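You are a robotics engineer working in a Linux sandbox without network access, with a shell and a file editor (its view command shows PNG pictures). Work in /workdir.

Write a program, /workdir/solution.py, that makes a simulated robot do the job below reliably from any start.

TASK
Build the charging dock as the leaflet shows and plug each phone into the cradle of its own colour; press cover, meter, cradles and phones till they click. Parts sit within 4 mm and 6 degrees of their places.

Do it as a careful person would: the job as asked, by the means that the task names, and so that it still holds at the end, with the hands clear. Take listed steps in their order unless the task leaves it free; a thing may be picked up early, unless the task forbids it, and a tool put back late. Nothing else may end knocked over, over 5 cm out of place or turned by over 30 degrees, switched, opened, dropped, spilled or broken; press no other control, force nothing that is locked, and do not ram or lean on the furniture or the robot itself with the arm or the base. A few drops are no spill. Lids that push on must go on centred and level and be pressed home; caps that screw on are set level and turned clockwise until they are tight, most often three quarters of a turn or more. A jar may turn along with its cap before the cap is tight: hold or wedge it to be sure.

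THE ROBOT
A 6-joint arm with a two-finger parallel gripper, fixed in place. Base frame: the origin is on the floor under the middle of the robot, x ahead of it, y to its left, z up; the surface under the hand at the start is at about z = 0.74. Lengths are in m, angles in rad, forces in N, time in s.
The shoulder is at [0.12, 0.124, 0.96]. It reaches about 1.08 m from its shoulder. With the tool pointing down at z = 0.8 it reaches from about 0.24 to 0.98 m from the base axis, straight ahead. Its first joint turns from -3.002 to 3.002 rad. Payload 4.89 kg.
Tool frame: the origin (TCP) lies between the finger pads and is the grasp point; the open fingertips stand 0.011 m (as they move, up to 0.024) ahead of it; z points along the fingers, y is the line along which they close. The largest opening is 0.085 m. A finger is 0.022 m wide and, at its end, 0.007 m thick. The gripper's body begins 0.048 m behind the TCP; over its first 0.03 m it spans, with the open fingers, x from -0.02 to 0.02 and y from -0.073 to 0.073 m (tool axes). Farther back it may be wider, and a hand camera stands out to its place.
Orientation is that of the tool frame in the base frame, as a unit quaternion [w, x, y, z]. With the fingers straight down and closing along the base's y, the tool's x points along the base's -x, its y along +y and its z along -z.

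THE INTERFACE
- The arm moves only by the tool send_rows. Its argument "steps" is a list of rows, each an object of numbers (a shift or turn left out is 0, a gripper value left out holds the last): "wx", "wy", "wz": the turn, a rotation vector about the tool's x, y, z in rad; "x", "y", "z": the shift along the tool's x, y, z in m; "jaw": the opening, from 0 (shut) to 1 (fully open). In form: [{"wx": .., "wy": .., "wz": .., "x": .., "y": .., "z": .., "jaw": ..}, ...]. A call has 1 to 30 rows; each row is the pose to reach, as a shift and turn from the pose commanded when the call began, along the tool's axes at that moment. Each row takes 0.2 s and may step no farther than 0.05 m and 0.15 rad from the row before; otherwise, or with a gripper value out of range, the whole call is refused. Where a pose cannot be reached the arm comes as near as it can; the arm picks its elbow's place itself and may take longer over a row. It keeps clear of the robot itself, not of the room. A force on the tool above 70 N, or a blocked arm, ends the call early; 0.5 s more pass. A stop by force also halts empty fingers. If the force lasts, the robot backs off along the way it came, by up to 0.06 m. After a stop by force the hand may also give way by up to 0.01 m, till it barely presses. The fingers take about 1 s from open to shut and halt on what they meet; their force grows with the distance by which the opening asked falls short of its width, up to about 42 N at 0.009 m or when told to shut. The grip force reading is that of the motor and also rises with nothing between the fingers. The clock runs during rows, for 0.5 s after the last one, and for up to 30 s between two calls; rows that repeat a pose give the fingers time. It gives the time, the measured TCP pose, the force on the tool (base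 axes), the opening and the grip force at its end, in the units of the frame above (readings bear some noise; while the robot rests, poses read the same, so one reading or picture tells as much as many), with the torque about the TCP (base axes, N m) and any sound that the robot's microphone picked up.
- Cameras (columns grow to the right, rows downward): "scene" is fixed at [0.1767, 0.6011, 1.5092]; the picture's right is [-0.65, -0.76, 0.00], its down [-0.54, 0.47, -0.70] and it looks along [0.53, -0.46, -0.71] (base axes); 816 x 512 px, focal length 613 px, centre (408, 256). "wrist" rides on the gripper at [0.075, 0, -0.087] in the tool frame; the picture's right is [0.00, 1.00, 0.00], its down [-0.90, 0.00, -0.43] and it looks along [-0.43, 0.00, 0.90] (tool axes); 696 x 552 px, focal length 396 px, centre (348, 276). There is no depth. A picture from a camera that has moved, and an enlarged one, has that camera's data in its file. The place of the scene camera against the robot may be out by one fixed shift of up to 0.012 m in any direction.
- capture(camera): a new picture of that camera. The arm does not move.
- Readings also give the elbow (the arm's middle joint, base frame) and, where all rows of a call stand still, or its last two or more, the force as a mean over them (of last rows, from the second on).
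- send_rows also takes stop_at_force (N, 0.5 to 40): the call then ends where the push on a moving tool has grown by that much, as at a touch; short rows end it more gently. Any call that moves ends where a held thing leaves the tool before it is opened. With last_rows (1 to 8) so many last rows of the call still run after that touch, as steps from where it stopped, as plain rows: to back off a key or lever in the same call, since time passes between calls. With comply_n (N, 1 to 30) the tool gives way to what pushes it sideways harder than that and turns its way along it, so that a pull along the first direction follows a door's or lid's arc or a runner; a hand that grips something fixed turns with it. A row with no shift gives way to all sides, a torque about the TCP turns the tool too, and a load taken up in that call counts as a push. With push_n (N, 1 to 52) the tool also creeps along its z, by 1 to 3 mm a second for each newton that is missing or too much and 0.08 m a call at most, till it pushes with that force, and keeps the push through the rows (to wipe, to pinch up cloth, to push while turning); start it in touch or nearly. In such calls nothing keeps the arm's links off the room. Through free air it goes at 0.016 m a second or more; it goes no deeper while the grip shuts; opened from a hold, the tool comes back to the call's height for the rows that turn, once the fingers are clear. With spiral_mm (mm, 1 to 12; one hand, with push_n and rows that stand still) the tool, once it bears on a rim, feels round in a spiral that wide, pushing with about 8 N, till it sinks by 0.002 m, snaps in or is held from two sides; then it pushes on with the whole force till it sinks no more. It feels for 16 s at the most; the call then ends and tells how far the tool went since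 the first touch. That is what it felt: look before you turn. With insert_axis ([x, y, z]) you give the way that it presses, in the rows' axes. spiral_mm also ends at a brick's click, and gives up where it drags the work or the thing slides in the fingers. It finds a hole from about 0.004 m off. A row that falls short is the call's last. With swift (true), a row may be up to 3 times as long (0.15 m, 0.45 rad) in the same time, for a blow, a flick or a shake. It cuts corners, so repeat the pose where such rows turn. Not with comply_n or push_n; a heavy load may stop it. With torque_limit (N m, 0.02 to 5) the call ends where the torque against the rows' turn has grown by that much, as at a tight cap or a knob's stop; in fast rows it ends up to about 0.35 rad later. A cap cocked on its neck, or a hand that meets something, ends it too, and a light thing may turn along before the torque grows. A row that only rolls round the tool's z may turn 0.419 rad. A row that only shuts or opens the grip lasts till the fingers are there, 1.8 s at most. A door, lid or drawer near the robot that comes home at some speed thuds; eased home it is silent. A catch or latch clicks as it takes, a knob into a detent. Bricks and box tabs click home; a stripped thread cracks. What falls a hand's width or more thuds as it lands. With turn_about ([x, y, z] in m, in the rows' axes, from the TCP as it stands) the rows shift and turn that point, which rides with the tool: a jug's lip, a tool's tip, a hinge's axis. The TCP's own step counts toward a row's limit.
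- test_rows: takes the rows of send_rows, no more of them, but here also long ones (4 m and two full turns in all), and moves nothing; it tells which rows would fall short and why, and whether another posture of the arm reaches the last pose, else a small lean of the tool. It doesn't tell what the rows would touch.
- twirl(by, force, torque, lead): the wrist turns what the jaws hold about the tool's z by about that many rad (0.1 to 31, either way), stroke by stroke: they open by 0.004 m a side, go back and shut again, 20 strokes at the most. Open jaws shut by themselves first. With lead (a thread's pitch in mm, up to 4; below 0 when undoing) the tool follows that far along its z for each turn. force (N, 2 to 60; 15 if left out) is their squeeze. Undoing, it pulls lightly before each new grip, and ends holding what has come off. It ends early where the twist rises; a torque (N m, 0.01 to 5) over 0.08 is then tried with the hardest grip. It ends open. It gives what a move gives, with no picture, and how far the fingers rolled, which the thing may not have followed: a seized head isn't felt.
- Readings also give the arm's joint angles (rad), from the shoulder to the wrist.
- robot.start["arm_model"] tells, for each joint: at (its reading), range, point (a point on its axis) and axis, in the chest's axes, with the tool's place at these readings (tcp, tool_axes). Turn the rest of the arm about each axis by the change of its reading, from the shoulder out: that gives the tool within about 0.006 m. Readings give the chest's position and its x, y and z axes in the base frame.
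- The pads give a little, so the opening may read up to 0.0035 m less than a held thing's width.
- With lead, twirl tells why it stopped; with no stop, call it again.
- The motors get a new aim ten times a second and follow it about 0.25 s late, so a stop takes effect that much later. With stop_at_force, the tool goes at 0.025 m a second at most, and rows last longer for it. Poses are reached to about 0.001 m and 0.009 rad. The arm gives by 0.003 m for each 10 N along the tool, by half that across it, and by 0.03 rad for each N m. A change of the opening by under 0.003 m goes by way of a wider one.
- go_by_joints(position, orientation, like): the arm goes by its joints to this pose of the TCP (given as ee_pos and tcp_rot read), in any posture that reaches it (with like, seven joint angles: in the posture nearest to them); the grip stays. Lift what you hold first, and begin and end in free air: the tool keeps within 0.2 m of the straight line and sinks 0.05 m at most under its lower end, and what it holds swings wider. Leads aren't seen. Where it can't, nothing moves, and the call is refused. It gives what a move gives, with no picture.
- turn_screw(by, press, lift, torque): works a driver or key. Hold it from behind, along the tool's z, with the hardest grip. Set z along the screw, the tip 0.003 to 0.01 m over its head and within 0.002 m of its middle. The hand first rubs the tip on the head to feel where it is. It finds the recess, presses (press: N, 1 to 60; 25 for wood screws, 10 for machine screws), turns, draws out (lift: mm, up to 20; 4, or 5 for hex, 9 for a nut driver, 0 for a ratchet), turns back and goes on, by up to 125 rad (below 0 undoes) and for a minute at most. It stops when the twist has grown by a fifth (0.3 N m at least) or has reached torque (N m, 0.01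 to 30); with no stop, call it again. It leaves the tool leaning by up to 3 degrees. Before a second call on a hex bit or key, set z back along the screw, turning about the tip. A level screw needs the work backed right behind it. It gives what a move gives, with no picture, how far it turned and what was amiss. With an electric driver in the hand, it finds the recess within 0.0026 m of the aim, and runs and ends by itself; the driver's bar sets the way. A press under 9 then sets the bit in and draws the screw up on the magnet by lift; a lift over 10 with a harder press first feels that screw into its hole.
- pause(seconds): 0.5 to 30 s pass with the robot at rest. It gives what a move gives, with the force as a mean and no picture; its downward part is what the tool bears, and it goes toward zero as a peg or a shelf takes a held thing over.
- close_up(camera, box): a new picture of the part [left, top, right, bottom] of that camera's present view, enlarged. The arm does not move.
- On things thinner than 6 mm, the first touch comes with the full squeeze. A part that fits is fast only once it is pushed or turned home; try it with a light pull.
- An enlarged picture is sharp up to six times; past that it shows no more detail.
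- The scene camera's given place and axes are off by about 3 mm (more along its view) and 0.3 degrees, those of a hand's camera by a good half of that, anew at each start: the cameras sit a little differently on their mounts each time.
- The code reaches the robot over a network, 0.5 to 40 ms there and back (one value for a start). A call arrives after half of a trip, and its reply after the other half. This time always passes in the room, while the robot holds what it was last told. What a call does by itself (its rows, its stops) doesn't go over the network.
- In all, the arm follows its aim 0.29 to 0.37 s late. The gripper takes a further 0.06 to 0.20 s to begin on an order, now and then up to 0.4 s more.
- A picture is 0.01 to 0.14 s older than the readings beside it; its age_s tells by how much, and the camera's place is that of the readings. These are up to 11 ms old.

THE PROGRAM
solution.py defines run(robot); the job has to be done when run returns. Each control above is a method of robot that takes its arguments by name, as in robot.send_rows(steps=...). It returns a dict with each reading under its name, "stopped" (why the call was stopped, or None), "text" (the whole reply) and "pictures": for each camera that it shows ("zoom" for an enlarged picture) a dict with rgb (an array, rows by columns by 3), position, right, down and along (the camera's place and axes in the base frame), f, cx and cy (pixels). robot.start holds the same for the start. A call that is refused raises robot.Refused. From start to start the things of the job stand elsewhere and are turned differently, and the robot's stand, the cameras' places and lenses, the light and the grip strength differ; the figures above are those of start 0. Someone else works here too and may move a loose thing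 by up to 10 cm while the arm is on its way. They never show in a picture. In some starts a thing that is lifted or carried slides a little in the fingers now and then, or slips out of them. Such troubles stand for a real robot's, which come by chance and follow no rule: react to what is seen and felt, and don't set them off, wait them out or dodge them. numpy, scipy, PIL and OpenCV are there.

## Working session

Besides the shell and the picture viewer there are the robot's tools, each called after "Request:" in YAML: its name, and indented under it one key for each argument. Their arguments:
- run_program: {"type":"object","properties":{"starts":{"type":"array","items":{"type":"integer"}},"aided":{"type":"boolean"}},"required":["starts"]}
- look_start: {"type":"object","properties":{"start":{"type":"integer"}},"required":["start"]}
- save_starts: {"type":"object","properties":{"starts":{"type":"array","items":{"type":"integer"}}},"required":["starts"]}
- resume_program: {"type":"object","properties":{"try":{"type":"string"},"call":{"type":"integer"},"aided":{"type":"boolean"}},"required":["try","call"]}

Start 0 reads:
time: 0.0
ee_pos: [0.5535, -0.0883, 1.0807]
tcp_rot: [0.0, 0.0, 1.0, 0.0]
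wrist_force: [-1.2, 0.3, 0.1]
torque: [0.01, -0.03, -0.03]
grip_width: 0.0851
gripper_force: 0.1
joint angles: [-0.449, -0.009, 0.0, 1.74, 1.73, 1.571, -0.449]
elbow: [0.0621, 0.0067, 1.3866]
chest position: [0.0, -0.0001, 0.96]
chest axes: [[1.0, 0.0004, 0.0], [-0.0004, 1.0, 0.0], [0.0, 0.0, 1.0]]
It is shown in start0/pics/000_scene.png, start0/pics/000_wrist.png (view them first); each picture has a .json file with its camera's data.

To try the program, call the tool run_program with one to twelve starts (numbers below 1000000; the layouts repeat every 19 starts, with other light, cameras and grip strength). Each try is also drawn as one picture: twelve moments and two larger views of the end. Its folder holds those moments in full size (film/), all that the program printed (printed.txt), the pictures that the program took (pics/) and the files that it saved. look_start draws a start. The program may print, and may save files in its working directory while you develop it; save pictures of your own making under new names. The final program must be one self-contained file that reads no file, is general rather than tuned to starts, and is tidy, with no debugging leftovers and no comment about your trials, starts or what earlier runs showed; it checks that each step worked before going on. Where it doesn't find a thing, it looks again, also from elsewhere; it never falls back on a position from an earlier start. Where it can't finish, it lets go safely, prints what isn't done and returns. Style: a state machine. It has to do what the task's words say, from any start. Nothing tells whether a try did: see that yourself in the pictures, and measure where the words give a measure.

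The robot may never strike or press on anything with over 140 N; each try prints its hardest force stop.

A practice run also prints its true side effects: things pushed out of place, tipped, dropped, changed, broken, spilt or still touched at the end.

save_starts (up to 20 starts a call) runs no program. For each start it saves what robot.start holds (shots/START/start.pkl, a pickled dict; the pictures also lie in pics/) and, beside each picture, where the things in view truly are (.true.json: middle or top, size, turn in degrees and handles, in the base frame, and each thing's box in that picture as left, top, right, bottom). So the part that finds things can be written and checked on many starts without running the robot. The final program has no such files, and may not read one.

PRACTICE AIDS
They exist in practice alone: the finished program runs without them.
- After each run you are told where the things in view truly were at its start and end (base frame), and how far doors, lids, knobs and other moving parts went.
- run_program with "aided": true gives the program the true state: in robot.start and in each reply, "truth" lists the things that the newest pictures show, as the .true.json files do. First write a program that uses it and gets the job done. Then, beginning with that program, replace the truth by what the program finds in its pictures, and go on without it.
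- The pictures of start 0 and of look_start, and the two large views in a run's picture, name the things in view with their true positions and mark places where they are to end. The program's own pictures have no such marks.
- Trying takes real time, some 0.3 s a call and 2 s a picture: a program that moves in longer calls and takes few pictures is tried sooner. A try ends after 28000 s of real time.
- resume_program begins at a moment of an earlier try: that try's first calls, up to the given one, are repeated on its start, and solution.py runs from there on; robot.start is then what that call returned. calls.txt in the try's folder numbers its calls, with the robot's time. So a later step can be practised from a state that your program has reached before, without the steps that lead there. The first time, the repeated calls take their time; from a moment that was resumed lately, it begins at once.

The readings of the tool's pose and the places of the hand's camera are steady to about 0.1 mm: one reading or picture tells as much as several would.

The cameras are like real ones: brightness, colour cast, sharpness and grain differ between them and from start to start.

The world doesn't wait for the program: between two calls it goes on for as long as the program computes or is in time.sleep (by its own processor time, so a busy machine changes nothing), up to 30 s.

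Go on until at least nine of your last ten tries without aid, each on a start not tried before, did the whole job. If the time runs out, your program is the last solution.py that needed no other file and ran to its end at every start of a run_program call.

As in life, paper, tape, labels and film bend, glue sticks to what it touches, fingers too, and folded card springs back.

```bash
cd /workdir; ls -laR . | head -50; cat start0/pics/*.json; nproc; free -g; python -c "import cv2, scipy, numpy; print(cv2.__version__, scipy.__version__, numpy.__version__)"
```

```text
.:
total 16
drwxr-xr-x  4 agent agent 4096 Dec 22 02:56 .
drwxr-xr-x 22 root  root  4096 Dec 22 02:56 ..
drwxr-xr-x  2 agent agent 4096 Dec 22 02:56 pics
drwxr-xr-x  3 agent agent 4096 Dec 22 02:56 start0

./pics:
total 8
drwxr-xr-x 2 agent agent 4096 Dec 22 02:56 .
drwxr-xr-x 4 agent agent 4096 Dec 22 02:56 ..

./start0:
total 12
drwxr-xr-x 3 agent agent 4096 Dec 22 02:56 .
drwxr-xr-x 4 agent agent 4096 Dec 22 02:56 ..
drwxr-xr-x 2 agent agent 4096 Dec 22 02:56 pics

./start0/pics:
total 1032
drwxr-xr-x 2 agent agent   4096 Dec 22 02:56 .
drwxr-xr-x 3 agent agent   4096 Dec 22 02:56 ..
-rw-r--r-- 1 agent agent    199 Jan  1  1970 000_scene.json
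-rw-r--r-- 1 agent agent 579436 Jan  1  1970 000_scene.png
-rw-r--r-- 1 agent agent    196 Jan  1  1970 000_wrist.json
-rw-r--r-- 1 agent agent 456191 Jan  1  1970 000_wrist.png
{"position": [0.1767, 0.6011, 1.5092], "right": [-0.6516, -0.7586, 0.0], "down": [-0.5421, 0.4657, -0.6994], "along": [0.5306, -0.4558, -0.7147], "f": 613.2, "cx": 408.0, "cy": 256.0, "age_s": 0.099}{"position": [0.4778, -0.0884, 1.1679], "right": [-0.0025, 1.0, 0.0004], "down": [0.9016, 0.0022, 0.4325], "along": [0.4325, 0.0014, -0.9016], "f": 395.9, "cx": 348.0, "cy": 276.0, "age_s": 0.106}2
               total        used        free      shared  buff/cache   available
Mem:               3           0           3           0           0           3
Swap:              0           0           0
4.12.0 1.16.1 2.3.5
```

View /workdir/start0/pics/000_scene.png

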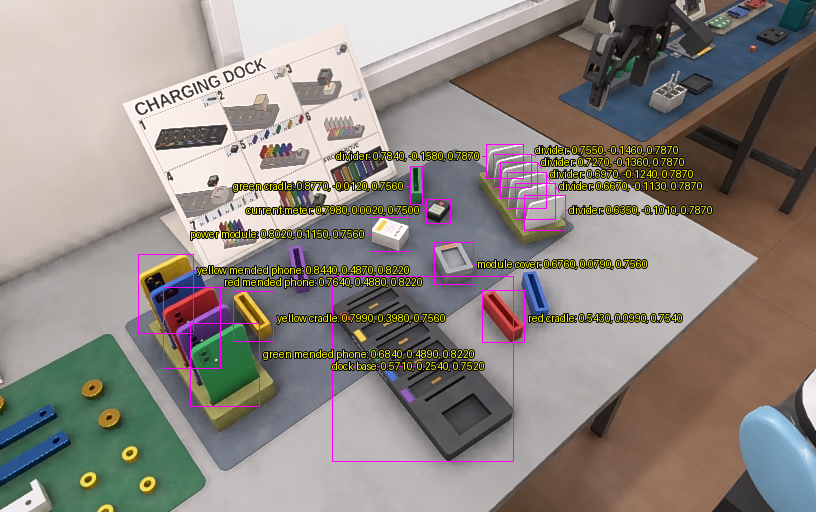

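View /workdir/start0/pics/000_wrist.png

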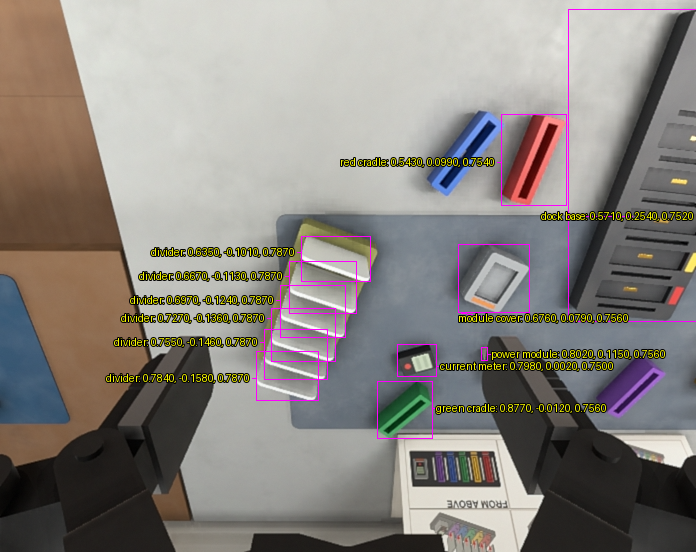

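Request:
save_starts:
  starts: [0,1,2,3,4,5,6,7,8,9,10,11,12,13,14,15,16,17,18]

```text
shots/0: start.pkl, pics/000_scene.true.json, pics/000_wrist.true.json
shots/1: start.pkl, pics/000_scene.true.json, pics/000_wrist.true.json
shots/2: start.pkl, pics/000_scene.true.json, pics/000_wrist.true.json
shots/3: start.pkl, pics/000_scene.true.json, pics/000_wrist.true.json
shots/4: start.pkl, pics/000_scene.true.json, pics/000_wrist.true.json
shots/5: start.pkl, pics/000_scene.true.json, pics/000_wrist.true.json
shots/6: start.pkl, pics/000_scene.true.json, pics/000_wrist.true.json
shots/7: start.pkl, pics/000_scene.true.json, pics/000_wrist.true.json
shots/8: start.pkl, pics/000_scene.true.json, pics/000_wrist.true.json
shots/9: start.pkl, pics/000_scene.true.json, pics/000_wrist.true.json
shots/10: start.pkl, pics/000_scene.true.json, pics/000_wrist.true.json
shots/11: start.pkl, pics/000_scene.true.json, pics/000_wrist.true.json
shots/12: start.pkl, pics/000_scene.true.json, pics/000_wrist.true.json
shots/13: start.pkl, pics/000_scene.true.json, pics/000_wrist.true.json
shots/14: start.pkl, pics/000_scene.true.json, pics/000_wrist.true.json
shots/15: start.pkl, pics/000_scene.true.json, pics/000_wrist.true.json
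shots/16: start.pkl, pics/000_scene.true.json, pics/000_wrist.true.json
shots/17: start.pkl, pics/000_scene.true.json, pics/000_wrist.true.json
shots/18: start.pkl, pics/000_scene.true.json, pics/000_wrist.true.json
```

```bash
cd /workdir; ls -R shots | head -40; cat shots/0/pics/*.true.json; pip list 2>/dev/null
```

```text
shots:
0
1
10
11
12
13
14
15
16
17
18
2
3
4
5
6
7
8
9

shots/0:
pics
start.pkl

shots/0/pics:
000_scene.json
000_scene.png
000_scene.true.json
000_wrist.json
000_wrist.png
000_wrist.true.json

shots/1:
pics
start.pkl

shots/1/pics:
000_scene.json
000_scene.png
{"time_s": 0.0, "things": [{"name": "dock base", "centre": [0.571, 0.254, 0.752], "size": [0.305, 0.116, 0.022], "yaw": 174.0, "tilt": 0, "foot_top_z": [0.74, 0.764], "box": [332, 276, 513, 461]}, {"name": "power module", "centre": [0.802, 0.115, 0.756], "size": [0.04, 0.056, 0.028], "yaw": 114.0, "tilt": 0, "foot_top_z": [0.742, 0.77], "box": [371, 217, 409, 251]}, {"name": "divider", "centre": [0.635, -0.101, 0.787], "size": [0.004, 0.07, 0.08], "yaw": -21.0, "tilt": 2, "foot_top_z": [0.747, 0.827], "box": [524, 195, 565, 230]}, {"name": "divider", "centre": [0.667, -0.113, 0.787], "size": [0.004, 0.07, 0.08], "yaw": -21.0, "tilt": 2, "foot_top_z": [0.747, 0.827], "box": [515, 183, 555, 219]}, {"name": "divider", "centre": [0.697, -0.124, 0.787], "size": [0.004, 0.07, 0.08], "yaw": -21.0, "tilt": 2, "foot_top_z": [0.747, 0.827], "box": [507, 172, 546, 208]}, {"name": "divider", "centre": [0.727, -0.136, 0.787], "size": [0.004, 0.07, 0.08], "yaw": -21.0, "tilt": 2, "foot_top_z": [0.747, 0.827], "box": [500, 162, 537, 198]}, {"name": "divider", "centre": [0.755, -0.146, 0.787], "size": [0.004, 0.07, 0.08], "yaw": -21.0, "tilt": 2, "foot_top_z": [0.747, 0.827], "box": [493, 154, 531, 187]}, {"name":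 "divider", "centre": [0.784, -0.158, 0.787], "size": [0.004, 0.07, 0.08], "yaw": -21.0, "tilt": 2, "foot_top_z": [0.747, 0.827], "box": [486, 144, 523, 178]}, {"name": "module cover", "centre": [0.676, 0.079, 0.756], "size": [0.048, 0.064, 0.028], "yaw": 67.0, "tilt": 0, "foot_top_z": [0.742, 0.77], "box": [434, 242, 473, 284]}, {"name": "current meter", "centre": [0.798, 0.002, 0.75], "size": [0.03, 0.044, 0.016], "yaw": 19.0, "tilt": 0, "foot_top_z": [0.742, 0.758], "box": [426, 199, 450, 223]}, {"name": "red cradle", "centre": [0.543, 0.099, 0.754], "size": [0.022, 0.084, 0.028], "yaw": -103.0, "tilt": 0, "foot_top_z": [0.74, 0.768], "box": [482, 290, 524, 342]}, {"name": "red mended phone", "centre": [0.764, 0.488, 0.822], "size": [0.008, 0.072, 0.148], "yaw": 179.0, "tilt": 0, "foot_top_z": [0.748, 0.896], "box": [163, 287, 220, 368]}, {"name": "yellow cradle", "centre": [0.799, 0.398, 0.756], "size": [0.022, 0.084, 0.028], "yaw": -93.0, "tilt": 0, "foot_top_z": [0.742, 0.77], "box": [233, 291, 273, 341]}, {"name": "yellow mended phone", "centre": [0.844, 0.487, 0.822], "size": [0.008, 0.072, 0.148], "yaw": 179.0, "tilt": 0, "foot_top_z": [0.748, 0.896], "box": [138, 254, 193, 333]}, {"name": "green cradle", "centre": [0.877, -0.012, 0.756], "size": [0.022, 0.084, 0.028], "yaw": -130.0, "tilt": 0, "foot_top_z": [0.742, 0.77], "box": [410, 166, 422, 204]}, {"name": "green mended phone", "centre": [0.684, 0.489, 0.822], "size": [0.008, 0.072, 0.148], "yaw": 179.0, "tilt": 0, "foot_top_z": [0.748, 0.896], "box": [190, 323, 259, 406]}]}{"time_s": 0.0, "things": [{"name": "dock base", "centre": [0.571, 0.254, 0.752], "size": [0.305, 0.116, 0.022], "yaw": 174.0, "tilt": 0, "foot_top_z": [0.74, 0.764], "box": [568, 9, 696, 321]}, {"name": "power module", "centre": [0.802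, 0.115, 0.756], "size": [0.04, 0.056, 0.028], "yaw": 114.0, "tilt": 0, "foot_top_z": [0.742, 0.77], "box": [481, 347, 487, 360]}, {"name": "divider", "centre": [0.635, -0.101, 0.787], "size": [0.004, 0.07, 0.08], "yaw": -21.0, "tilt": 2, "foot_top_z": [0.747, 0.827], "box": [301, 236, 370, 281]}, {"name": "divider", "centre": [0.667, -0.113, 0.787], "size": [0.004, 0.07, 0.08], "yaw": -21.0, "tilt": 2, "foot_top_z": [0.747, 0.827], "box": [289, 261, 356, 313]}, {"name": "divider", "centre": [0.697, -0.124, 0.787], "size": [0.004, 0.07, 0.08], "yaw": -21.0, "tilt": 2, "foot_top_z": [0.747, 0.827], "box": [280, 285, 345, 337]}, {"name": "divider", "centre": [0.727, -0.136, 0.787], "size": [0.004, 0.07, 0.08], "yaw": -21.0, "tilt": 2, "foot_top_z": [0.747, 0.827], "box": [271, 308, 335, 361]}, {"name": "divider", "centre": [0.755, -0.146, 0.787], "size": [0.004, 0.07, 0.08], "yaw": -21.0, "tilt": 2, "foot_top_z": [0.747, 0.827], "box": [264, 329, 327, 379]}, {"name": "divider", "centre": [0.784, -0.158, 0.787], "size": [0.004, 0.07, 0.08], "yaw": -21.0, "tilt": 2, "foot_top_z": [0.747, 0.827], "box": [256, 351, 318, 400]}, {"name": "module cover", "centre": [0.676, 0.079, 0.756], "size": [0.048, 0.064, 0.028], "yaw": 67.0, "tilt": 0, "foot_top_z": [0.742, 0.77], "box": [458, 244, 529, 312]}, {"name": "current meter", "centre": [0.798, 0.002, 0.75], "size": [0.03, 0.044, 0.016], "yaw": 19.0, "tilt": 0, "foot_top_z": [0.742, 0.758], "box": [397, 344, 436, 376]}, {"name": "red cradle", "centre": [0.543, 0.099, 0.754], "size": [0.022, 0.084, 0.028], "yaw": -103.0, "tilt": 0, "foot_top_z": [0.74, 0.768], "box": [501, 114, 566, 205]}, {"name": "red mended phone", "centre": [0.764, 0.488, 0.822], "size": [0.008, 0.072, 0.148], "yaw": 179.0, "tilt": 0, "foot_top_z": [0.748, 0.896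]}, {"name": "yellow cradle", "centre": [0.799, 0.398, 0.756], "size": [0.022, 0.084, 0.028], "yaw": -93.0, "tilt": 0, "foot_top_z": [0.742, 0.77]}, {"name": "yellow mended phone", "centre": [0.844, 0.487, 0.822], "size": [0.008, 0.072, 0.148], "yaw": 179.0, "tilt": 0, "foot_top_z": [0.748, 0.896]}, {"name": "green cradle", "centre": [0.877, -0.012, 0.756], "size": [0.022, 0.084, 0.028], "yaw": -130.0, "tilt": 0, "foot_top_z": [0.742, 0.77], "box": [377, 381, 432, 438]}, {"name": "green mended phone", "centre": [0.684, 0.489, 0.822], "size": [0.008, 0.072, 0.148], "yaw": 179.0, "tilt": 0, "foot_top_z": [0.748, 0.896]}]}
```

```bash
cd /workdir; python -c "
import pickle,numpy as np
d=pickle.load(open('shots/0/start.pkl','rb'))
def show(d,i=0):
    for k,v in d.items():
        if isinstance(v,dict): print(' '*i,k); show(v,i+2)
        elif isinstance(v,np.ndarray): print(' '*i,k,v.shape if v.size>10 else v)
        else: print(' '*i,k,repr(v))
show(d)
from PIL import Image
ims=[Image.open(f'shots/{i}/pics/000_scene.png') for i in range(19)]
print([i.size for i in ims])
for k in range(0,19,4):
    m=Image.new('RGB',(816*2,512*2))
    for j,im in enumerate(ims[k:k+4]): m.paste(im,((j%2)*816,(j//2)*512))
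    m.save(f'pics/m{k}.png')
"; python -m pip list 2>/dev/null; which gcc g++ cc
```

```text
 stopped None
 text 'time: 0.0\nee_pos: [0.5535, -0.0883, 1.0807]\ntcp_rot: [0.0, 0.0, 1.0, 0.0]\nwrist_force: [-1.2, 0.3, 0.1]\ntorque: [0.01, -0.03, -0.03]\ngrip_width: 0.0851\ngripper_force: 0.1\njoint angles: [-0.449, -0.009, 0.0, 1.74, 1.73, 1.571, -0.449]\nelbow: [0.0621, 0.0067, 1.3866]\nchest position: [0.0, -0.0001, 0.96]\nchest axes: [[1.0, 0.0004, 0.0], [-0.0004, 1.0, 0.0], [0.0, 0.0, 1.0]]'
 time 0.0
 ee_pos [0.5535, -0.0883, 1.0807]
 tcp_rot [0.0, 0.0, 1.0, 0.0]
 wrist_force [-1.2, 0.3, 0.1]
 torque [0.01, -0.03, -0.03]
 grip_width 0.0851
 gripper_force 0.1
 joint angles [-0.449, -0.009, 0.0, 1.74, 1.73, 1.571, -0.449]
 elbow [0.0621, 0.0067, 1.3866]
 chest position [0.0, -0.0001, 0.96]
 chest axes [[1.0, 0.0004, 0.0], [-0.0004, 1.0, 0.0], [0.0, 0.0, 1.0]]
 pictures
   scene
     position [0.1767 0.6011 1.5092]
     right [-0.6516 -0.7586  0.    ]
     down [-0.5421  0.4657 -0.6994]
     along [ 0.5306 -0.4558 -0.7147]
     f 613.2
     cx 408.0
     cy 256.0
     age_s 0.099
     rgb (512, 816, 3)
   wrist
     position [ 0.4778 -0.0884  1.1679]
     right [-2.5e-03  1.0e+00  4.0e-04]
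     down [0.9016 0.0022 0.4325]
     along [ 0.4325  0.0014 -0.9016]
     f 395.9
     cx 348.0
     cy 276.0
     age_s 0.106
     rgb (552, 696, 3)
 arm_model
   at [-0.44785, -0.00925, 0.0, 1.7394, 1.73014, 1.57097, -0.44838]
   range [[-2.96706, 2.96706], [-1.65806, 1.95477], [0.0, 0.0], [0.03491, 2.86234], [-1.15192, 4.76475], [-2.96706, 2.96706], [-3.05433, 3.05433]]
   point [[0.06, 0.0, 0.0], [0.1198, 0.1244, 0.0], [0.1198, 0.1244, 0.0], [0.0595, 0.008, 0.425], [0.4084, -0.1596, 0.3628], [0.4634, -0.0451, 0.3628], [0.5535, -0.0885, 0.2628]]
   axis [[0.0, 0.0, 1.0], [0.4331, 0.9014, 0.0], [0.0, 0.0, 0.0], [0.4331, 0.9014, 0.0], [-0.4331, -0.9014, 0.0], [-0.9014, 0.4331, -0.0001], [0.0, -0.0001, -1.0]]
   slides [False, False, False, False, False, False, False]
   tcp [0.5535, -0.0885, 0.1207]
   tool_axes [[-1.0, -0.0004, 0.0], [-0.0004, 1.0, -0.0001], [0.0, -0.0001, -1.0]]
[(816, 512), (816, 512), (816, 512), (816, 512), (816, 512), (816, 512), (816, 512), (816, 512), (816, 512), (816, 512), (816, 512), (816, 512), (816, 512), (816, 512), (816, 512), (816, 512), (816, 512), (816, 512), (816, 512)]which: no gcc in (/usr/local/sbin:/usr/local/bin:/usr/sbin:/usr/bin:/sbin:/bin)
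which: no g++ in (/usr/local/sbin:/usr/local/bin:/usr/sbin:/usr/bin:/sbin:/bin)
which: no cc in (/usr/local/sbin:/usr/local/bin:/usr/sbin:/usr/bin:/sbin:/bin)
```

View /workdir/pics/m0.png

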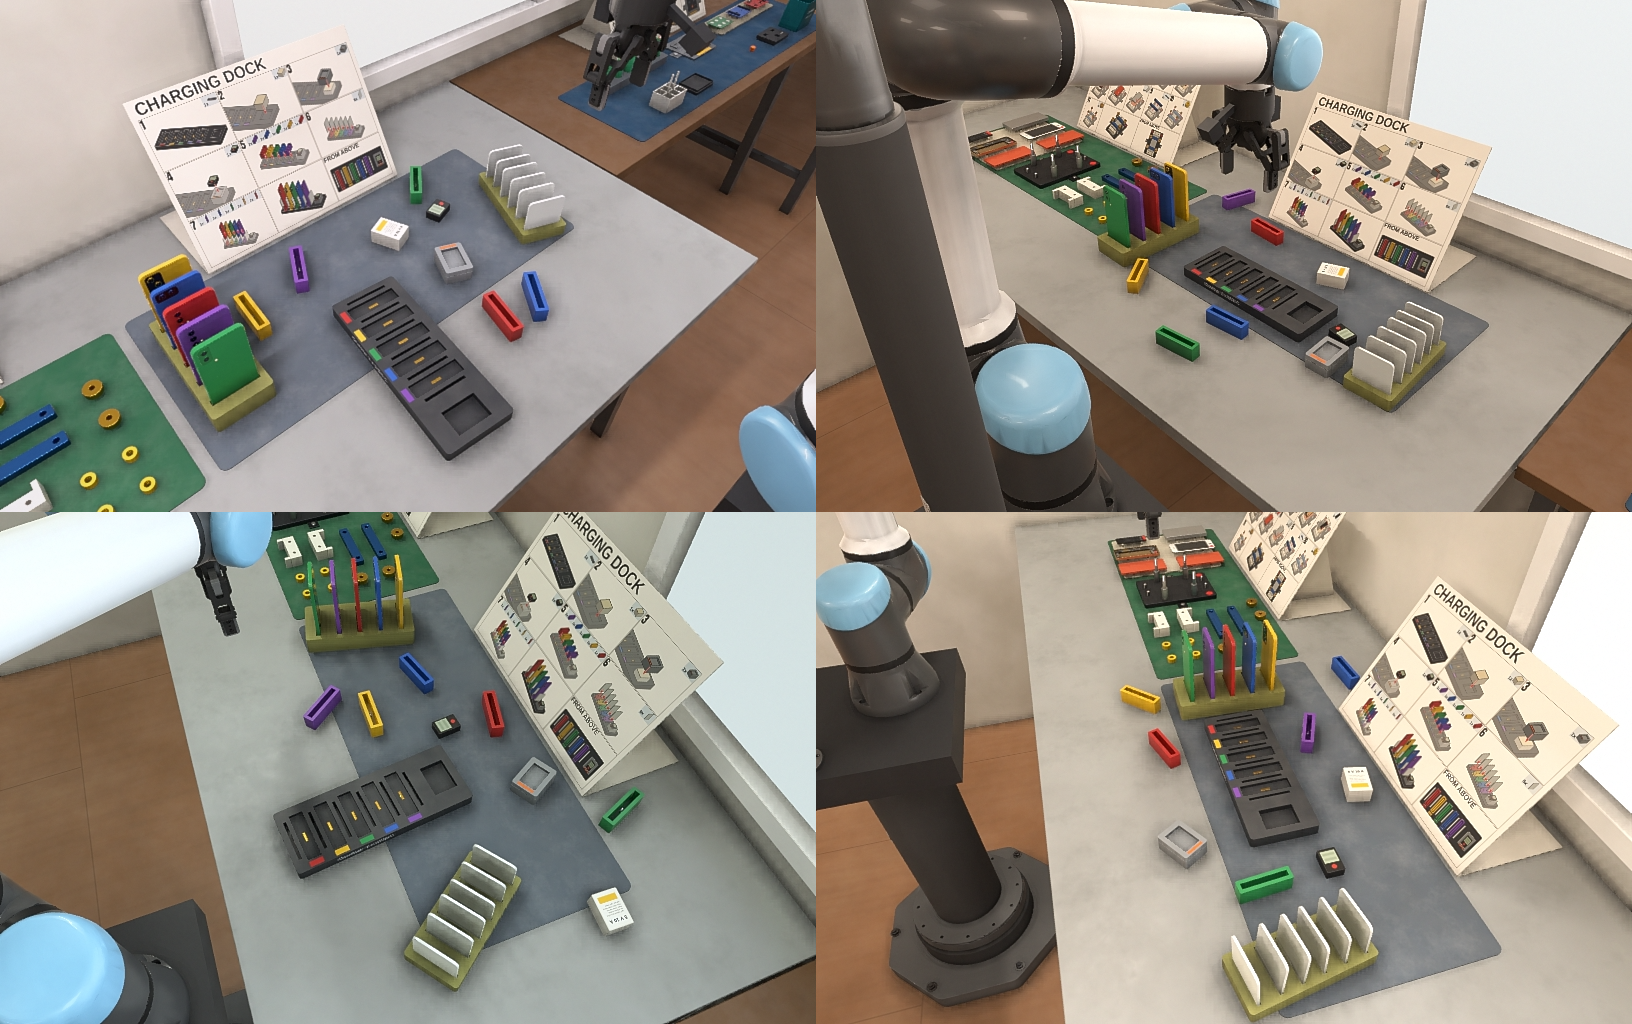

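View /workdir/pics/m4.png

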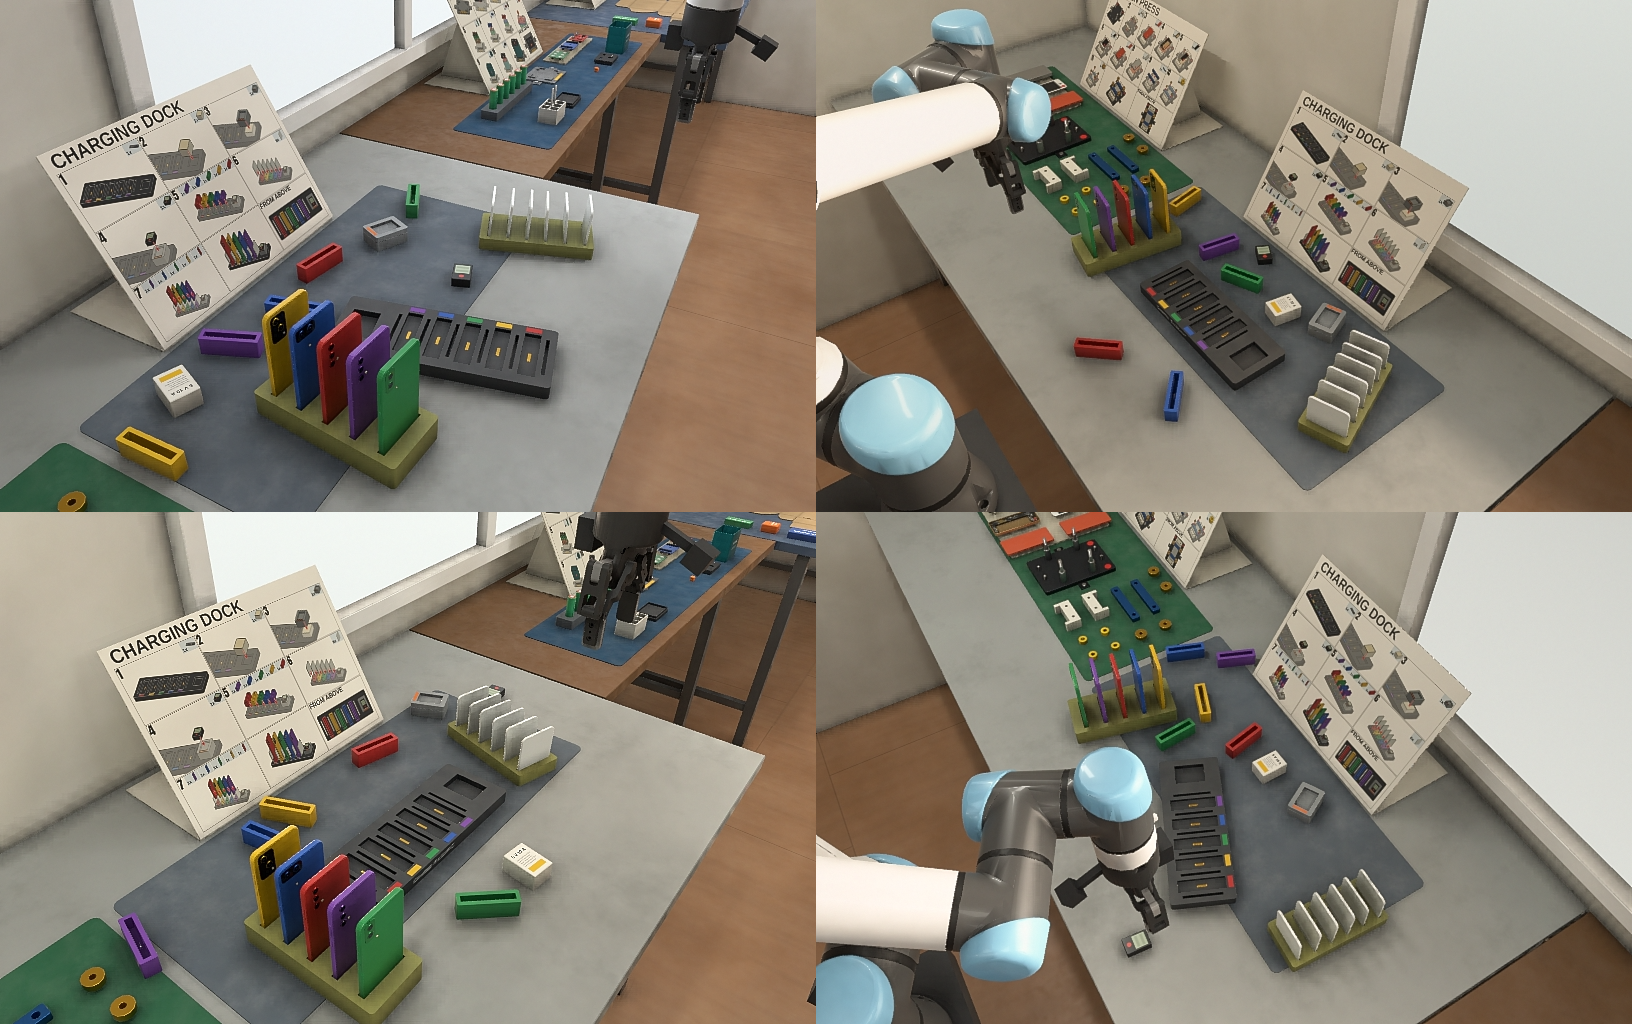

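View /workdir/pics/m8.png

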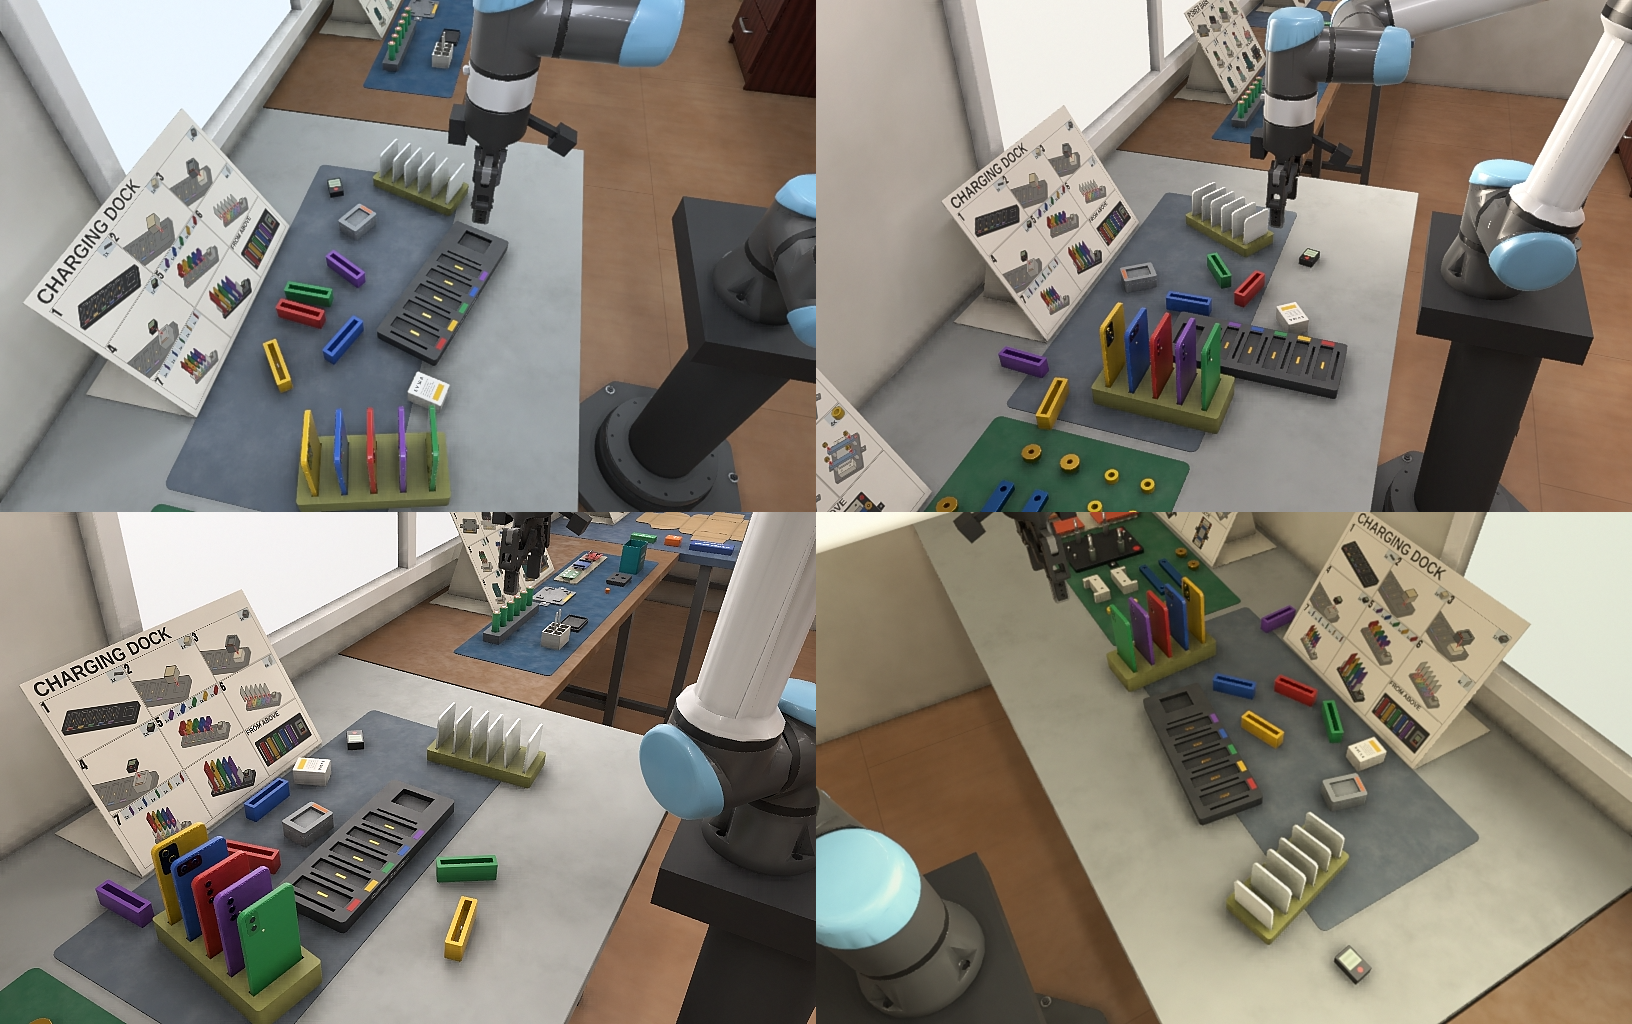

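```bash
cd /workdir; python -c "
import pickle,json,numpy as np
for s in range(19):
    d=pickle.load(open(f'shots/{s}/start.pkl','rb'))
    print(s,d['ee_pos'],d['tcp_rot'],d['joint angles'],d['chest position'],d['pictures']['scene']['position'],d['pictures']['wrist']['f'],d['pictures']['scene']['f'], d['pictures']['wrist']['position']-d['ee_pos'])
    T={}
    for c in ['scene','wrist']:
        for t in json.load(open(f'shots/{s}/pics/000_{c}.true.json'))['things']:
            T[(t['name'],tuple(t['centre']))]=t
    nd=0
    for t in T.values():
        if t['name']=='divider':
            nd+=1
            if nd>1: continue
        print('   ',t['name'].replace(' mended','').replace('module','m'),t['centre'],t['yaw'],end=';')
    print()
"
```

```text
0 [0.5535, -0.0883, 1.0807] [0.0, 0.0, 1.0, 0.0] [-0.449, -0.009, 0.0, 1.74, 1.73, 1.571, -0.449] [0.0, -0.0001, 0.96] [0.1767 0.6011 1.5092] 395.9 613.2 [-0.0757 -0.0001  0.0872]
    dock base [0.571, 0.254, 0.752] 174.0;    power m [0.802, 0.115, 0.756] 114.0;    divider [0.635, -0.101, 0.787] -21.0;    m cover [0.676, 0.079, 0.756] 67.0;    current meter [0.798, 0.002, 0.75] 19.0;    red cradle [0.543, 0.099, 0.754] -103.0;    red phone [0.764, 0.488, 0.822] 179.0;    yellow cradle [0.799, 0.398, 0.756] -93.0;    yellow phone [0.844, 0.487, 0.822] 179.0;    green cradle [0.877, -0.012, 0.756] -130.0;    green phone [0.684, 0.489, 0.822] 179.0;
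1 [0.5434, 0.1363, 1.0534] [0.0, 0.0, 1.0, 0.0] [0.005, 0.005, 0.0, 1.796, 1.801, 1.571, 0.003] [-0.0, 0.0, 0.96] [-0.1904 -0.5557  1.5445] 395.9 703.4 [-0.0756 -0.0007  0.0871]
    dock base [0.64, 0.195, 0.753] -90.0;    power m [0.78, 0.121, 0.756] 23.0;    divider [0.565, -0.12, 0.787] 4.0;    m cover [0.577, -0.023, 0.756] -87.0;    current meter [0.649, -0.003, 0.75] 169.0;    red cradle [0.816, 0.331, 0.756] -5.0;    red phone [0.621, 0.499, 0.821] 178.0;    yellow cradle [0.507, 0.397, 0.754] 126.0;    yellow phone [0.701, 0.497, 0.822] 178.0;    green cradle [0.423, 0.184, 0.754] -172.0;    green phone [0.541, 0.501, 0.821] 178.0;
2 [0.3288, 0.4267, 1.033] [0.0, -0.001, 1.0, 0.0] [0.738, 0.023, 0.0, 1.831, 1.854, 1.571, 0.738] [0.0001, -0.0, 0.9598] [ 0.333  -0.2724  1.6197] 395.9 612.6 [-0.0744 -0.0001  0.0874]
    dock base [0.457, 0.2, 0.752] 5.0;    power m [0.72, -0.09, 0.755] 177.0;    divider [0.451, -0.068, 0.786] 35.0;    m cover [0.72, 0.151, 0.756] -61.0;    current meter [0.632, 0.313, 0.75] 95.0;    red cradle [0.719, 0.304, 0.756] 166.0;    red phone [0.568, 0.601, 0.822] 165.0;    yellow cradle [0.516, 0.384, 0.756] 177.0;    yellow phone [0.646, 0.581, 0.822] 165.0;    green cradle [0.828, 0.051, 0.754] 111.0;    green phone [0.491, 0.621, 0.822] 165.0;
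3 [0.5688, 0.0135, 1.0591] [0.0, 0.0, 1.0, 0.0] [-0.241, 0.019, 0.0, 1.768, 1.785, 1.571, -0.241] [0.0001, -0.0, 0.9599] [ 0.3927 -1.0487  1.4817] 395.9 590.0 [-0.076   0.0007  0.0872]
    dock base [0.663, -0.353, 0.753] -91.0;    power m [0.817, -0.433, 0.756] -14.0;    divider [0.523, -0.718, 0.786] 9.0;    m cover [0.5, -0.474, 0.754] 32.0;    current meter [0.709, -0.569, 0.75] -1.0;    red cradle [0.52, -0.248, 0.754] -163.0;    red phone [0.68, -0.125, 0.822] 177.0;    yellow cradle [0.506, -0.093, 0.754] 43.0;    yellow phone [0.76, -0.129, 0.822] 177.0;    green cradle [0.597, -0.583, 0.756] -86.0;    green phone [0.6, -0.122, 0.822] 177.0;
4 [0.4438, -0.1713, 0.9862] [0.0, -0.001, 1.0, 0.0] [-0.744, -0.148, 0.0, 2.119, 1.97, 1.571, -0.745] [-0.0, -0.0, 0.9599] [0.3426 0.9273 1.37  ] 395.9 684.0 [-0.0751  0.0006  0.0868]
    dock base [0.649, 0.269, 0.752] 13.0;    power m [0.903, 0.512, 0.756] 67.0;    divider [0.554, -0.09, 0.785] 19.0;    m cover [0.861, 0.058, 0.756] 152.0;    current meter [0.696, 0.102, 0.75] -161.0;    red cradle [0.91, 0.186, 0.756] -10.0;    red phone [0.692, 0.449, 0.821] 175.0;    yellow cradle [0.857, 0.601, 0.756] -88.0;    yellow phone [0.772, 0.441, 0.822] 175.0;    green cradle [0.875, -0.068, 0.756] -155.0;    green phone [0.613, 0.456, 0.821] 175.0;
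5 [0.3473, 0.3274, 1.0199] [0.0, 0.0, 1.0, 0.0] [0.538, -0.14, 0.0, 2.018, 1.878, 1.571, 0.538] [0.0, -0.0, 0.96] [ 0.0788 -0.6381  1.7151] 395.9 703.4 [-0.0759 -0.0001  0.0873]
    dock base [0.59, 0.095, 0.753] -90.0;    power m [0.715, 0.031, 0.756] -101.0;    divider [0.596, -0.213, 0.787] 22.0;    m cover [0.758, -0.043, 0.756] 111.0;    current meter [0.789, 0.177, 0.75] -30.0;    red cradle [0.392, 0.157, 0.754] 47.0;    red phone [0.581, 0.375, 0.821] 171.0;    yellow cradle [0.758, 0.417, 0.756] -76.0;    yellow phone [0.66, 0.363, 0.822] 171.0;    green cradle [0.705, 0.144, 0.756] 24.0;    green phone [0.502, 0.387, 0.821] 171.0;
6 [0.5114, 0.0656, 1.0892] [0.0, 0.0, 1.0, 0.0] [-0.154, -0.124, 0.0, 1.824, 1.7, 1.571, -0.155] [0.0, 0.0001, 0.9601] [0.2331 0.7925 1.435 ] 395.9 683.7 [-0.0761 -0.0002  0.0872]
    dock base [0.69, 0.195, 0.753] -90.0;    power m [0.527, 0.16, 0.754] -98.0;    divider [0.636, -0.045, 0.787] -16.0;    m cover [0.889, -0.096, 0.756] 114.0;    current meter [0.823, -0.216, 0.748] 5.0;    red cradle [0.873, 0.082, 0.756] -15.0;    red phone [0.638, 0.437, 0.821] -179.0;    yellow cradle [0.871, 0.289, 0.756] -66.0;    yellow phone [0.718, 0.438, 0.822] -179.0;    green cradle [0.531, 0.254, 0.754] -47.0;    green phone [0.558, 0.436, 0.821] -179.0;
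7 [0.4416, -0.0488, 0.998] [0.0, -0.001, 1.0, -0.001] [-0.482, -0.26, 0.0, 2.171, 1.913, 1.573, -0.483] [-0.0, 0.0001, 0.9601] [ 0.3297 -0.465   1.8829] 395.9 703.4 [-0.0755 -0.0003  0.087 ]
    dock base [0.627, 0.133, 0.753] 66.0;    power m [0.82, 0.18, 0.756] -89.0;    divider [0.649, -0.139, 0.787] -3.0;    m cover [0.835, 0.076, 0.756] -61.0;    current meter [0.434, -0.008, 0.748] -95.0;    red cradle [0.811, 0.262, 0.756] -77.0;    red phone [0.633, 0.455, 0.821] 167.0;    yellow cradle [0.789, 0.391, 0.756] 160.0;    yellow phone [0.711, 0.436, 0.822] 167.0;    green cradle [0.699, 0.345, 0.756] 95.0;    green phone [0.555, 0.473, 0.821] 167.0;
8 [0.5431, 0.1388, 1.0567] [0.0, 0.0, 1.0, 0.0] [0.01, 0.005, 0.0, 1.787, 1.792, 1.571, 0.01] [-0.0001, 0.0001, 0.9599] [0.534  0.6956 1.5618] 395.9 555.2 [-0.0747 -0.0004  0.0872]
    dock base [0.59, 0.074, 0.752] -108.0;    power m [0.583, 0.289, 0.755] -101.0;    divider [0.614, -0.16, 0.787] -18.0;    m cover [0.793, -0.048, 0.756] -27.0;    current meter [0.87, -0.143, 0.75] -154.0;    red cradle [0.83, 0.19, 0.756] -96.0;    red phone [0.635, 0.428, 0.821] -165.0;    yellow cradle [0.833, 0.295, 0.756] 38.0;    yellow phone [0.712, 0.449, 0.822] -165.0;    green cradle [0.83, 0.146, 0.756] -90.0;    green phone [0.558, 0.408, 0.821] -165.0;
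9 [0.4026, 0.2201, 1.0131] [0.0, 0.0, 1.0, 0.0] [0.236, -0.209, 0.0, 2.093, 1.883, 1.571, 0.236] [0.0001, 0.0001, 0.96] [0.2237 1.1725 1.5762] 395.9 703.4 [-0.0742 -0.0007  0.0873]
    dock base [0.427, 0.284, 0.752] 0.0;    power m [0.384, 0.176, 0.754] 37.0;    divider [0.512, -0.048, 0.787] -29.0;    m cover [0.699, 0.142, 0.756] 125.0;    current meter [0.393, -0.036, 0.748] 167.0;    red cradle [0.48, 0.114, 0.756] -14.0;    red phone [0.54, 0.419, 0.821] 179.0;    yellow cradle [0.698, 0.493, 0.756] -172.0;    yellow phone [0.62, 0.418, 0.822] 179.0;    green cradle [0.555, 0.073, 0.756] -142.0;    green phone [0.46, 0.42, 0.821] 179.0;
10 [0.5008, -0.1503, 1.0447] [0.0, 0.0, 1.0, 0.0] [-0.621, -0.08, 0.0, 1.901, 1.82, 1.571, -0.621] [0.0001, -0.0001, 0.96] [0.091  0.8895 1.4182] 395.9 703.4 [-0.0758 -0.0001  0.0869]
    dock base [0.54, 0.245, 0.753] -90.0;    power m [0.732, 0.135, 0.756] 114.0;    divider [0.422, -0.069, 0.786] 4.0;    m cover [0.65, 0.252, 0.756] -7.0;    current meter [0.734, 0.005, 0.75] 38.0;    red cradle [0.675, 0.354, 0.756] -76.0;    red phone [0.573, 0.496, 0.822] 170.0;    yellow cradle [0.355, 0.319, 0.754] -167.0;    yellow phone [0.651, 0.482, 0.822] 170.0;    green cradle [0.4, 0.216, 0.754] -56.0;    green phone [0.494, 0.511, 0.822] 170.0;
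11 [0.4093, 0.3095, 1.0834] [0.0, 0.0, 1.0, 0.0] [0.435, -0.096, 0.0, 1.815, 1.719, 1.571, 0.435] [0.0001, -0.0003, 0.96] [ 0.2418 -0.451   1.5679] 395.9 594.3 [-0.0747  0.0009  0.0869]
    dock base [0.569, 0.177, 0.752] 82.0;    power m [0.819, 0.011, 0.756] 84.0;    divider [0.477, -0.151, 0.785] 16.0;    m cover [0.732, -0.037, 0.756] 75.0;    current meter [0.561, -0.28, 0.748] 8.0;    red cradle [0.804, 0.21, 0.756] -153.0;    red phone [0.625, 0.438, 0.821] -177.0;    yellow cradle [0.691, 0.156, 0.756] -161.0;    yellow phone [0.705, 0.442, 0.822] -177.0;    green cradle [0.816, 0.106, 0.756] -26.0;    green phone [0.545, 0.433, 0.821] -177.0;
12 [0.4595, 0.2142, 1.0576] [0.0, 0.0, 1.0, 0.0] [0.192, -0.119, 0.0, 1.901, 1.782, 1.571, 0.192] [-0.0002, -0.0001, 0.96] [ 0.1262 -0.6784  1.8107] 395.9 703.4 [-0.0757 -0.0003  0.0871]
    dock base [0.5, 0.17, 0.752] 66.0;    power m [0.823, 0.023, 0.756] -51.0;    divider [0.506, -0.098, 0.786] 8.0;    m cover [0.771, -0.204, 0.755] 57.0;    current meter [0.815, 0.142, 0.75] -12.0;    red cradle [0.693, 0.244, 0.756] 17.0;    red phone [0.68, 0.46, 0.822] 180.0;    yellow cradle [0.478, 0.444, 0.754] -159.0;    yellow phone [0.76, 0.46, 0.822] 180.0;    green cradle [0.805, 0.253, 0.756] -23.0;    green phone [0.6, 0.46, 0.822] 180.0;
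13 [0.4727, -0.1068, 1.0669] [0.0, 0.0, 1.0, 0.0] [-0.572, -0.192, 0.0, 1.937, 1.745, 1.571, -0.574] [-0.0, -0.0, 0.96] [0.206  0.7558 1.8256] 395.9 703.4 [-0.0753  0.0006  0.0871]
    dock base [0.64, 0.095, 0.753] -90.0;    power m [0.508, -0.016, 0.754] -115.0;    divider [0.552, -0.198, 0.787] 14.0;    m cover [0.837, -0.131, 0.756] -39.0;    current meter [0.741, 0.055, 0.75] 87.0;    red cradle [0.791, 0.132, 0.756] -123.0;    red phone [0.624, 0.379, 0.821] 167.0;    yellow cradle [0.742, 0.279, 0.756] -94.0;    yellow phone [0.702, 0.362, 0.822] 167.0;    green cradle [0.837, -0.008, 0.756] 166.0;    green phone [0.546, 0.397, 0.821] 167.0;
14 [0.5432, 0.3167, 1.0631] [0.001, -0.001, 1.0, 0.0] [0.346, 0.182, 0.0, 1.576, 1.759, 1.571, 0.346] [-0.0001, -0.0, 0.9601] [ 0.2643 -0.4786  1.369 ] 395.9 656.8 [-7.56e-02 -1.00e-04  8.74e-02]
    dock base [0.64, 0.195, 0.753] -90.0;    power m [0.482, 0.202, 0.754] -161.0;    divider [0.506, -0.126, 0.786] -1.0;    m cover [0.764, -0.003, 0.756] -58.0;    current meter [0.499, 0.097, 0.748] 48.0;    red cradle [0.8, 0.2, 0.756] -86.0;    red phone [0.616, 0.497, 0.821] 163.0;    yellow cradle [0.82, 0.124, 0.756] 51.0;    yellow phone [0.693, 0.474, 0.822] 163.0;    green cradle [0.562, 0.385, 0.756] -91.0;    green phone [0.54, 0.52, 0.821] 163.0;
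15 [0.5481, 0.1166, 0.998] [0.0, -0.001, 1.0, 0.0] [-0.037, 0.045, 0.0, 1.904, 1.95, 1.571, -0.037] [-0.0, 0.0, 0.9601] [ 0.3753 -0.633   1.4088] 395.9 640.3 [-7.57e-02 -1.00e-04  8.72e-02]
    dock base [0.59, 0.095, 0.753] -90.0;    power m [0.749, 0.036, 0.756] -149.0;    divider [0.415, -0.227, 0.785] 2.0;    m cover [0.731, -0.066, 0.756] -71.0;    current meter [0.461, 0.11, 0.748] 59.0;    red cradle [0.681, 0.129, 0.756] 175.0;    red phone [0.644, 0.37, 0.822] -178.0;    yellow cradle [0.717, 0.249, 0.756] -108.0;    yellow phone [0.724, 0.373, 0.822] -178.0;    green cradle [0.388, 0.091, 0.754] 150.0;    green phone [0.564, 0.368, 0.822] -178.0;
16 [0.3788, 0.2545, 0.9916] [0.0, 0.0, 1.0, 0.0] [0.339, -0.188, 0.0, 2.135, 1.946, 1.571, 0.339] [-0.0001, -0.0001, 0.9599] [ 0.4797 -0.6139  1.4328] 395.9 657.8 [-0.0759  0.0003  0.0872]
    dock base [0.627, 0.026, 0.752] -167.0;    power m [0.654, 0.32, 0.756] 30.0;    divider [0.564, -0.172, 0.786] -13.0;    m cover [0.836, -0.238, 0.755] 83.0;    current meter [0.877, -0.152, 0.75] -76.0;    red cradle [0.878, 0.215, 0.756] -173.0;    red phone [0.688, 0.456, 0.822] -171.0;    yellow cradle [0.836, 0.313, 0.756] 95.0;    yellow phone [0.767, 0.468, 0.822] -171.0;    green cradle [0.855, 0.102, 0.756] -153.0;    green phone [0.609, 0.444, 0.822] -171.0;
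17 [0.6327, 0.1248, 1.0048] [0.0, 0.0, 1.0, 0.0] [-0.016, 0.237, 0.0, 1.662, 1.897, 1.571, -0.016] [-0.0, 0.0001, 0.9599] [0.4328 0.8985 1.3603] 395.9 615.0 [-0.0753  0.0003  0.0873]
    dock base [0.445, 0.062, 0.752] 178.0;    power m [0.642, 0.013, 0.756] 1.0;    divider [0.514, -0.109, 0.787] -12.0;    m cover [0.725, 0.045, 0.756] -84.0;    current meter [0.736, -0.045, 0.75] -151.0;    red cradle [0.519, 0.378, 0.756] -2.0;    red phone [0.632, 0.496, 0.822] 179.0;    yellow cradle [0.746, 0.367, 0.756] -154.0;    yellow phone [0.712, 0.494, 0.822] 179.0;    green cradle [0.663, 0.186, 0.756] -103.0;    green phone [0.552, 0.498, 0.822] 179.0;
18 [0.4046, 0.2477, 0.9983] [0.0, 0.0, 1.0, 0.0] [0.302, -0.15, 0.0, 2.086, 1.936, 1.571, 0.302] [0.0001, 0.0, 0.9599] [ 0.2198 -0.477   1.5357] 395.9 703.0 [-0.0752 -0.001   0.0873]
    dock base [0.54, 0.195, 0.753] -90.0;    power m [0.706, 0.064, 0.756] -179.0;    divider [0.461, -0.027, 0.787] 2.0;    m cover [0.632, -0.184, 0.755] -43.0;    current meter [0.725, -0.097, 0.75] -66.0;    red cradle [0.716, 0.264, 0.756] 135.0;    red phone [0.583, 0.502, 0.822] -174.0;    yellow cradle [0.362, 0.387, 0.754] 16.0;    yellow phone [0.663, 0.51, 0.822] -174.0;    green cradle [0.723, 0.181, 0.756] -91.0;    green phone [0.503, 0.494, 0.822] -174.0;
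```

```bash
cd /workdir; mkdir -p dev; cat > dev/mot.py <<'EOF'
import numpy as np, math, time
from scipy.spatial.transform import Rotation as Rot
def quat_R(q): return Rot.from_quat([q[1],q[2],q[3],q[0]]).as_matrix()
def Rz(a): return np.array([[math.cos(a),-math.sin(a),0],[math.sin(a),math.cos(a),0],[0,0,1]])
DOWN=np.diag([-1.,1,-1])
def down(yaw,tilt=0): return Rz(yaw)@DOWN@Rot.from_rotvec([0,tilt,0]).as_matrix()
class Arm:
    def __init__(s,robot):
        s.r=robot; s.take(robot.start); s.p=s.pm.copy(); s.R=s.Rm.copy()
    def take(s,o):
        s.o=o; s.pm=np.array(o['ee_pos']); s.Rm=quat_R(o['tcp_rot']); return o
    def go(s,p,R=None,jaw=None,step=0.045,hold=0,**kw):
        p=np.array(p,float); R=s.R if R is None else R
        while True:
            d=s.R.T@(p-s.p); w=Rot.from_matrix(s.R.T@R).as_rotvec()
            n=max(1,math.ceil(max(np.linalg.norm(d)/step,np.linalg.norm(w)/0.14)))
            m=min(n,30-hold)
            rows=[]
            for i in range(1,m+1):
                f=i/n
                r=dict(x=d[0]*f,y=d[1]*f,z=d[2]*f,wx=w[0]*f,wy=w[1]*f,wz=w[2]*f)
                if jaw is not None: r['jaw']=jaw
                rows.append({k:float(v) for k,v in r.items()})
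            rows+= [rows[-1]]*hold
            o=s.take(s.r.send_rows(steps=rows,**kw))
            f=m/n
            s.p=s.p+s.R@d*f; s.R=s.R@Rot.from_rotvec(w*f).as_matrix()
            if o['stopped']:
                s.p=s.pm.copy(); s.R=s.Rm.copy(); return o
            if m==n: return o
EOF
cat dev/mot.py > solution.py; cat >> solution.py <<'EOF'
def run(robot):
    a=Arm(robot)
    print(robot.start.get('truth'))
    robot.close_up(camera='scene',box=[115,20,405,280])
    o=a.go([0.66,0.2,1.0],down(0,0.0))
    print(o['text']); print({k:v for k,v in o.items() if k not in('pictures','truth','text')}, list(o['pictures']))
    o=a.go([0.72,0.2,1.0],down(0,-0.5))
    print(o['text'])
    o=robot.capture(camera='wrist')
    print(o['text'])
    print(robot.start['arm_model'])
EOF
```

```text
(no output)
```

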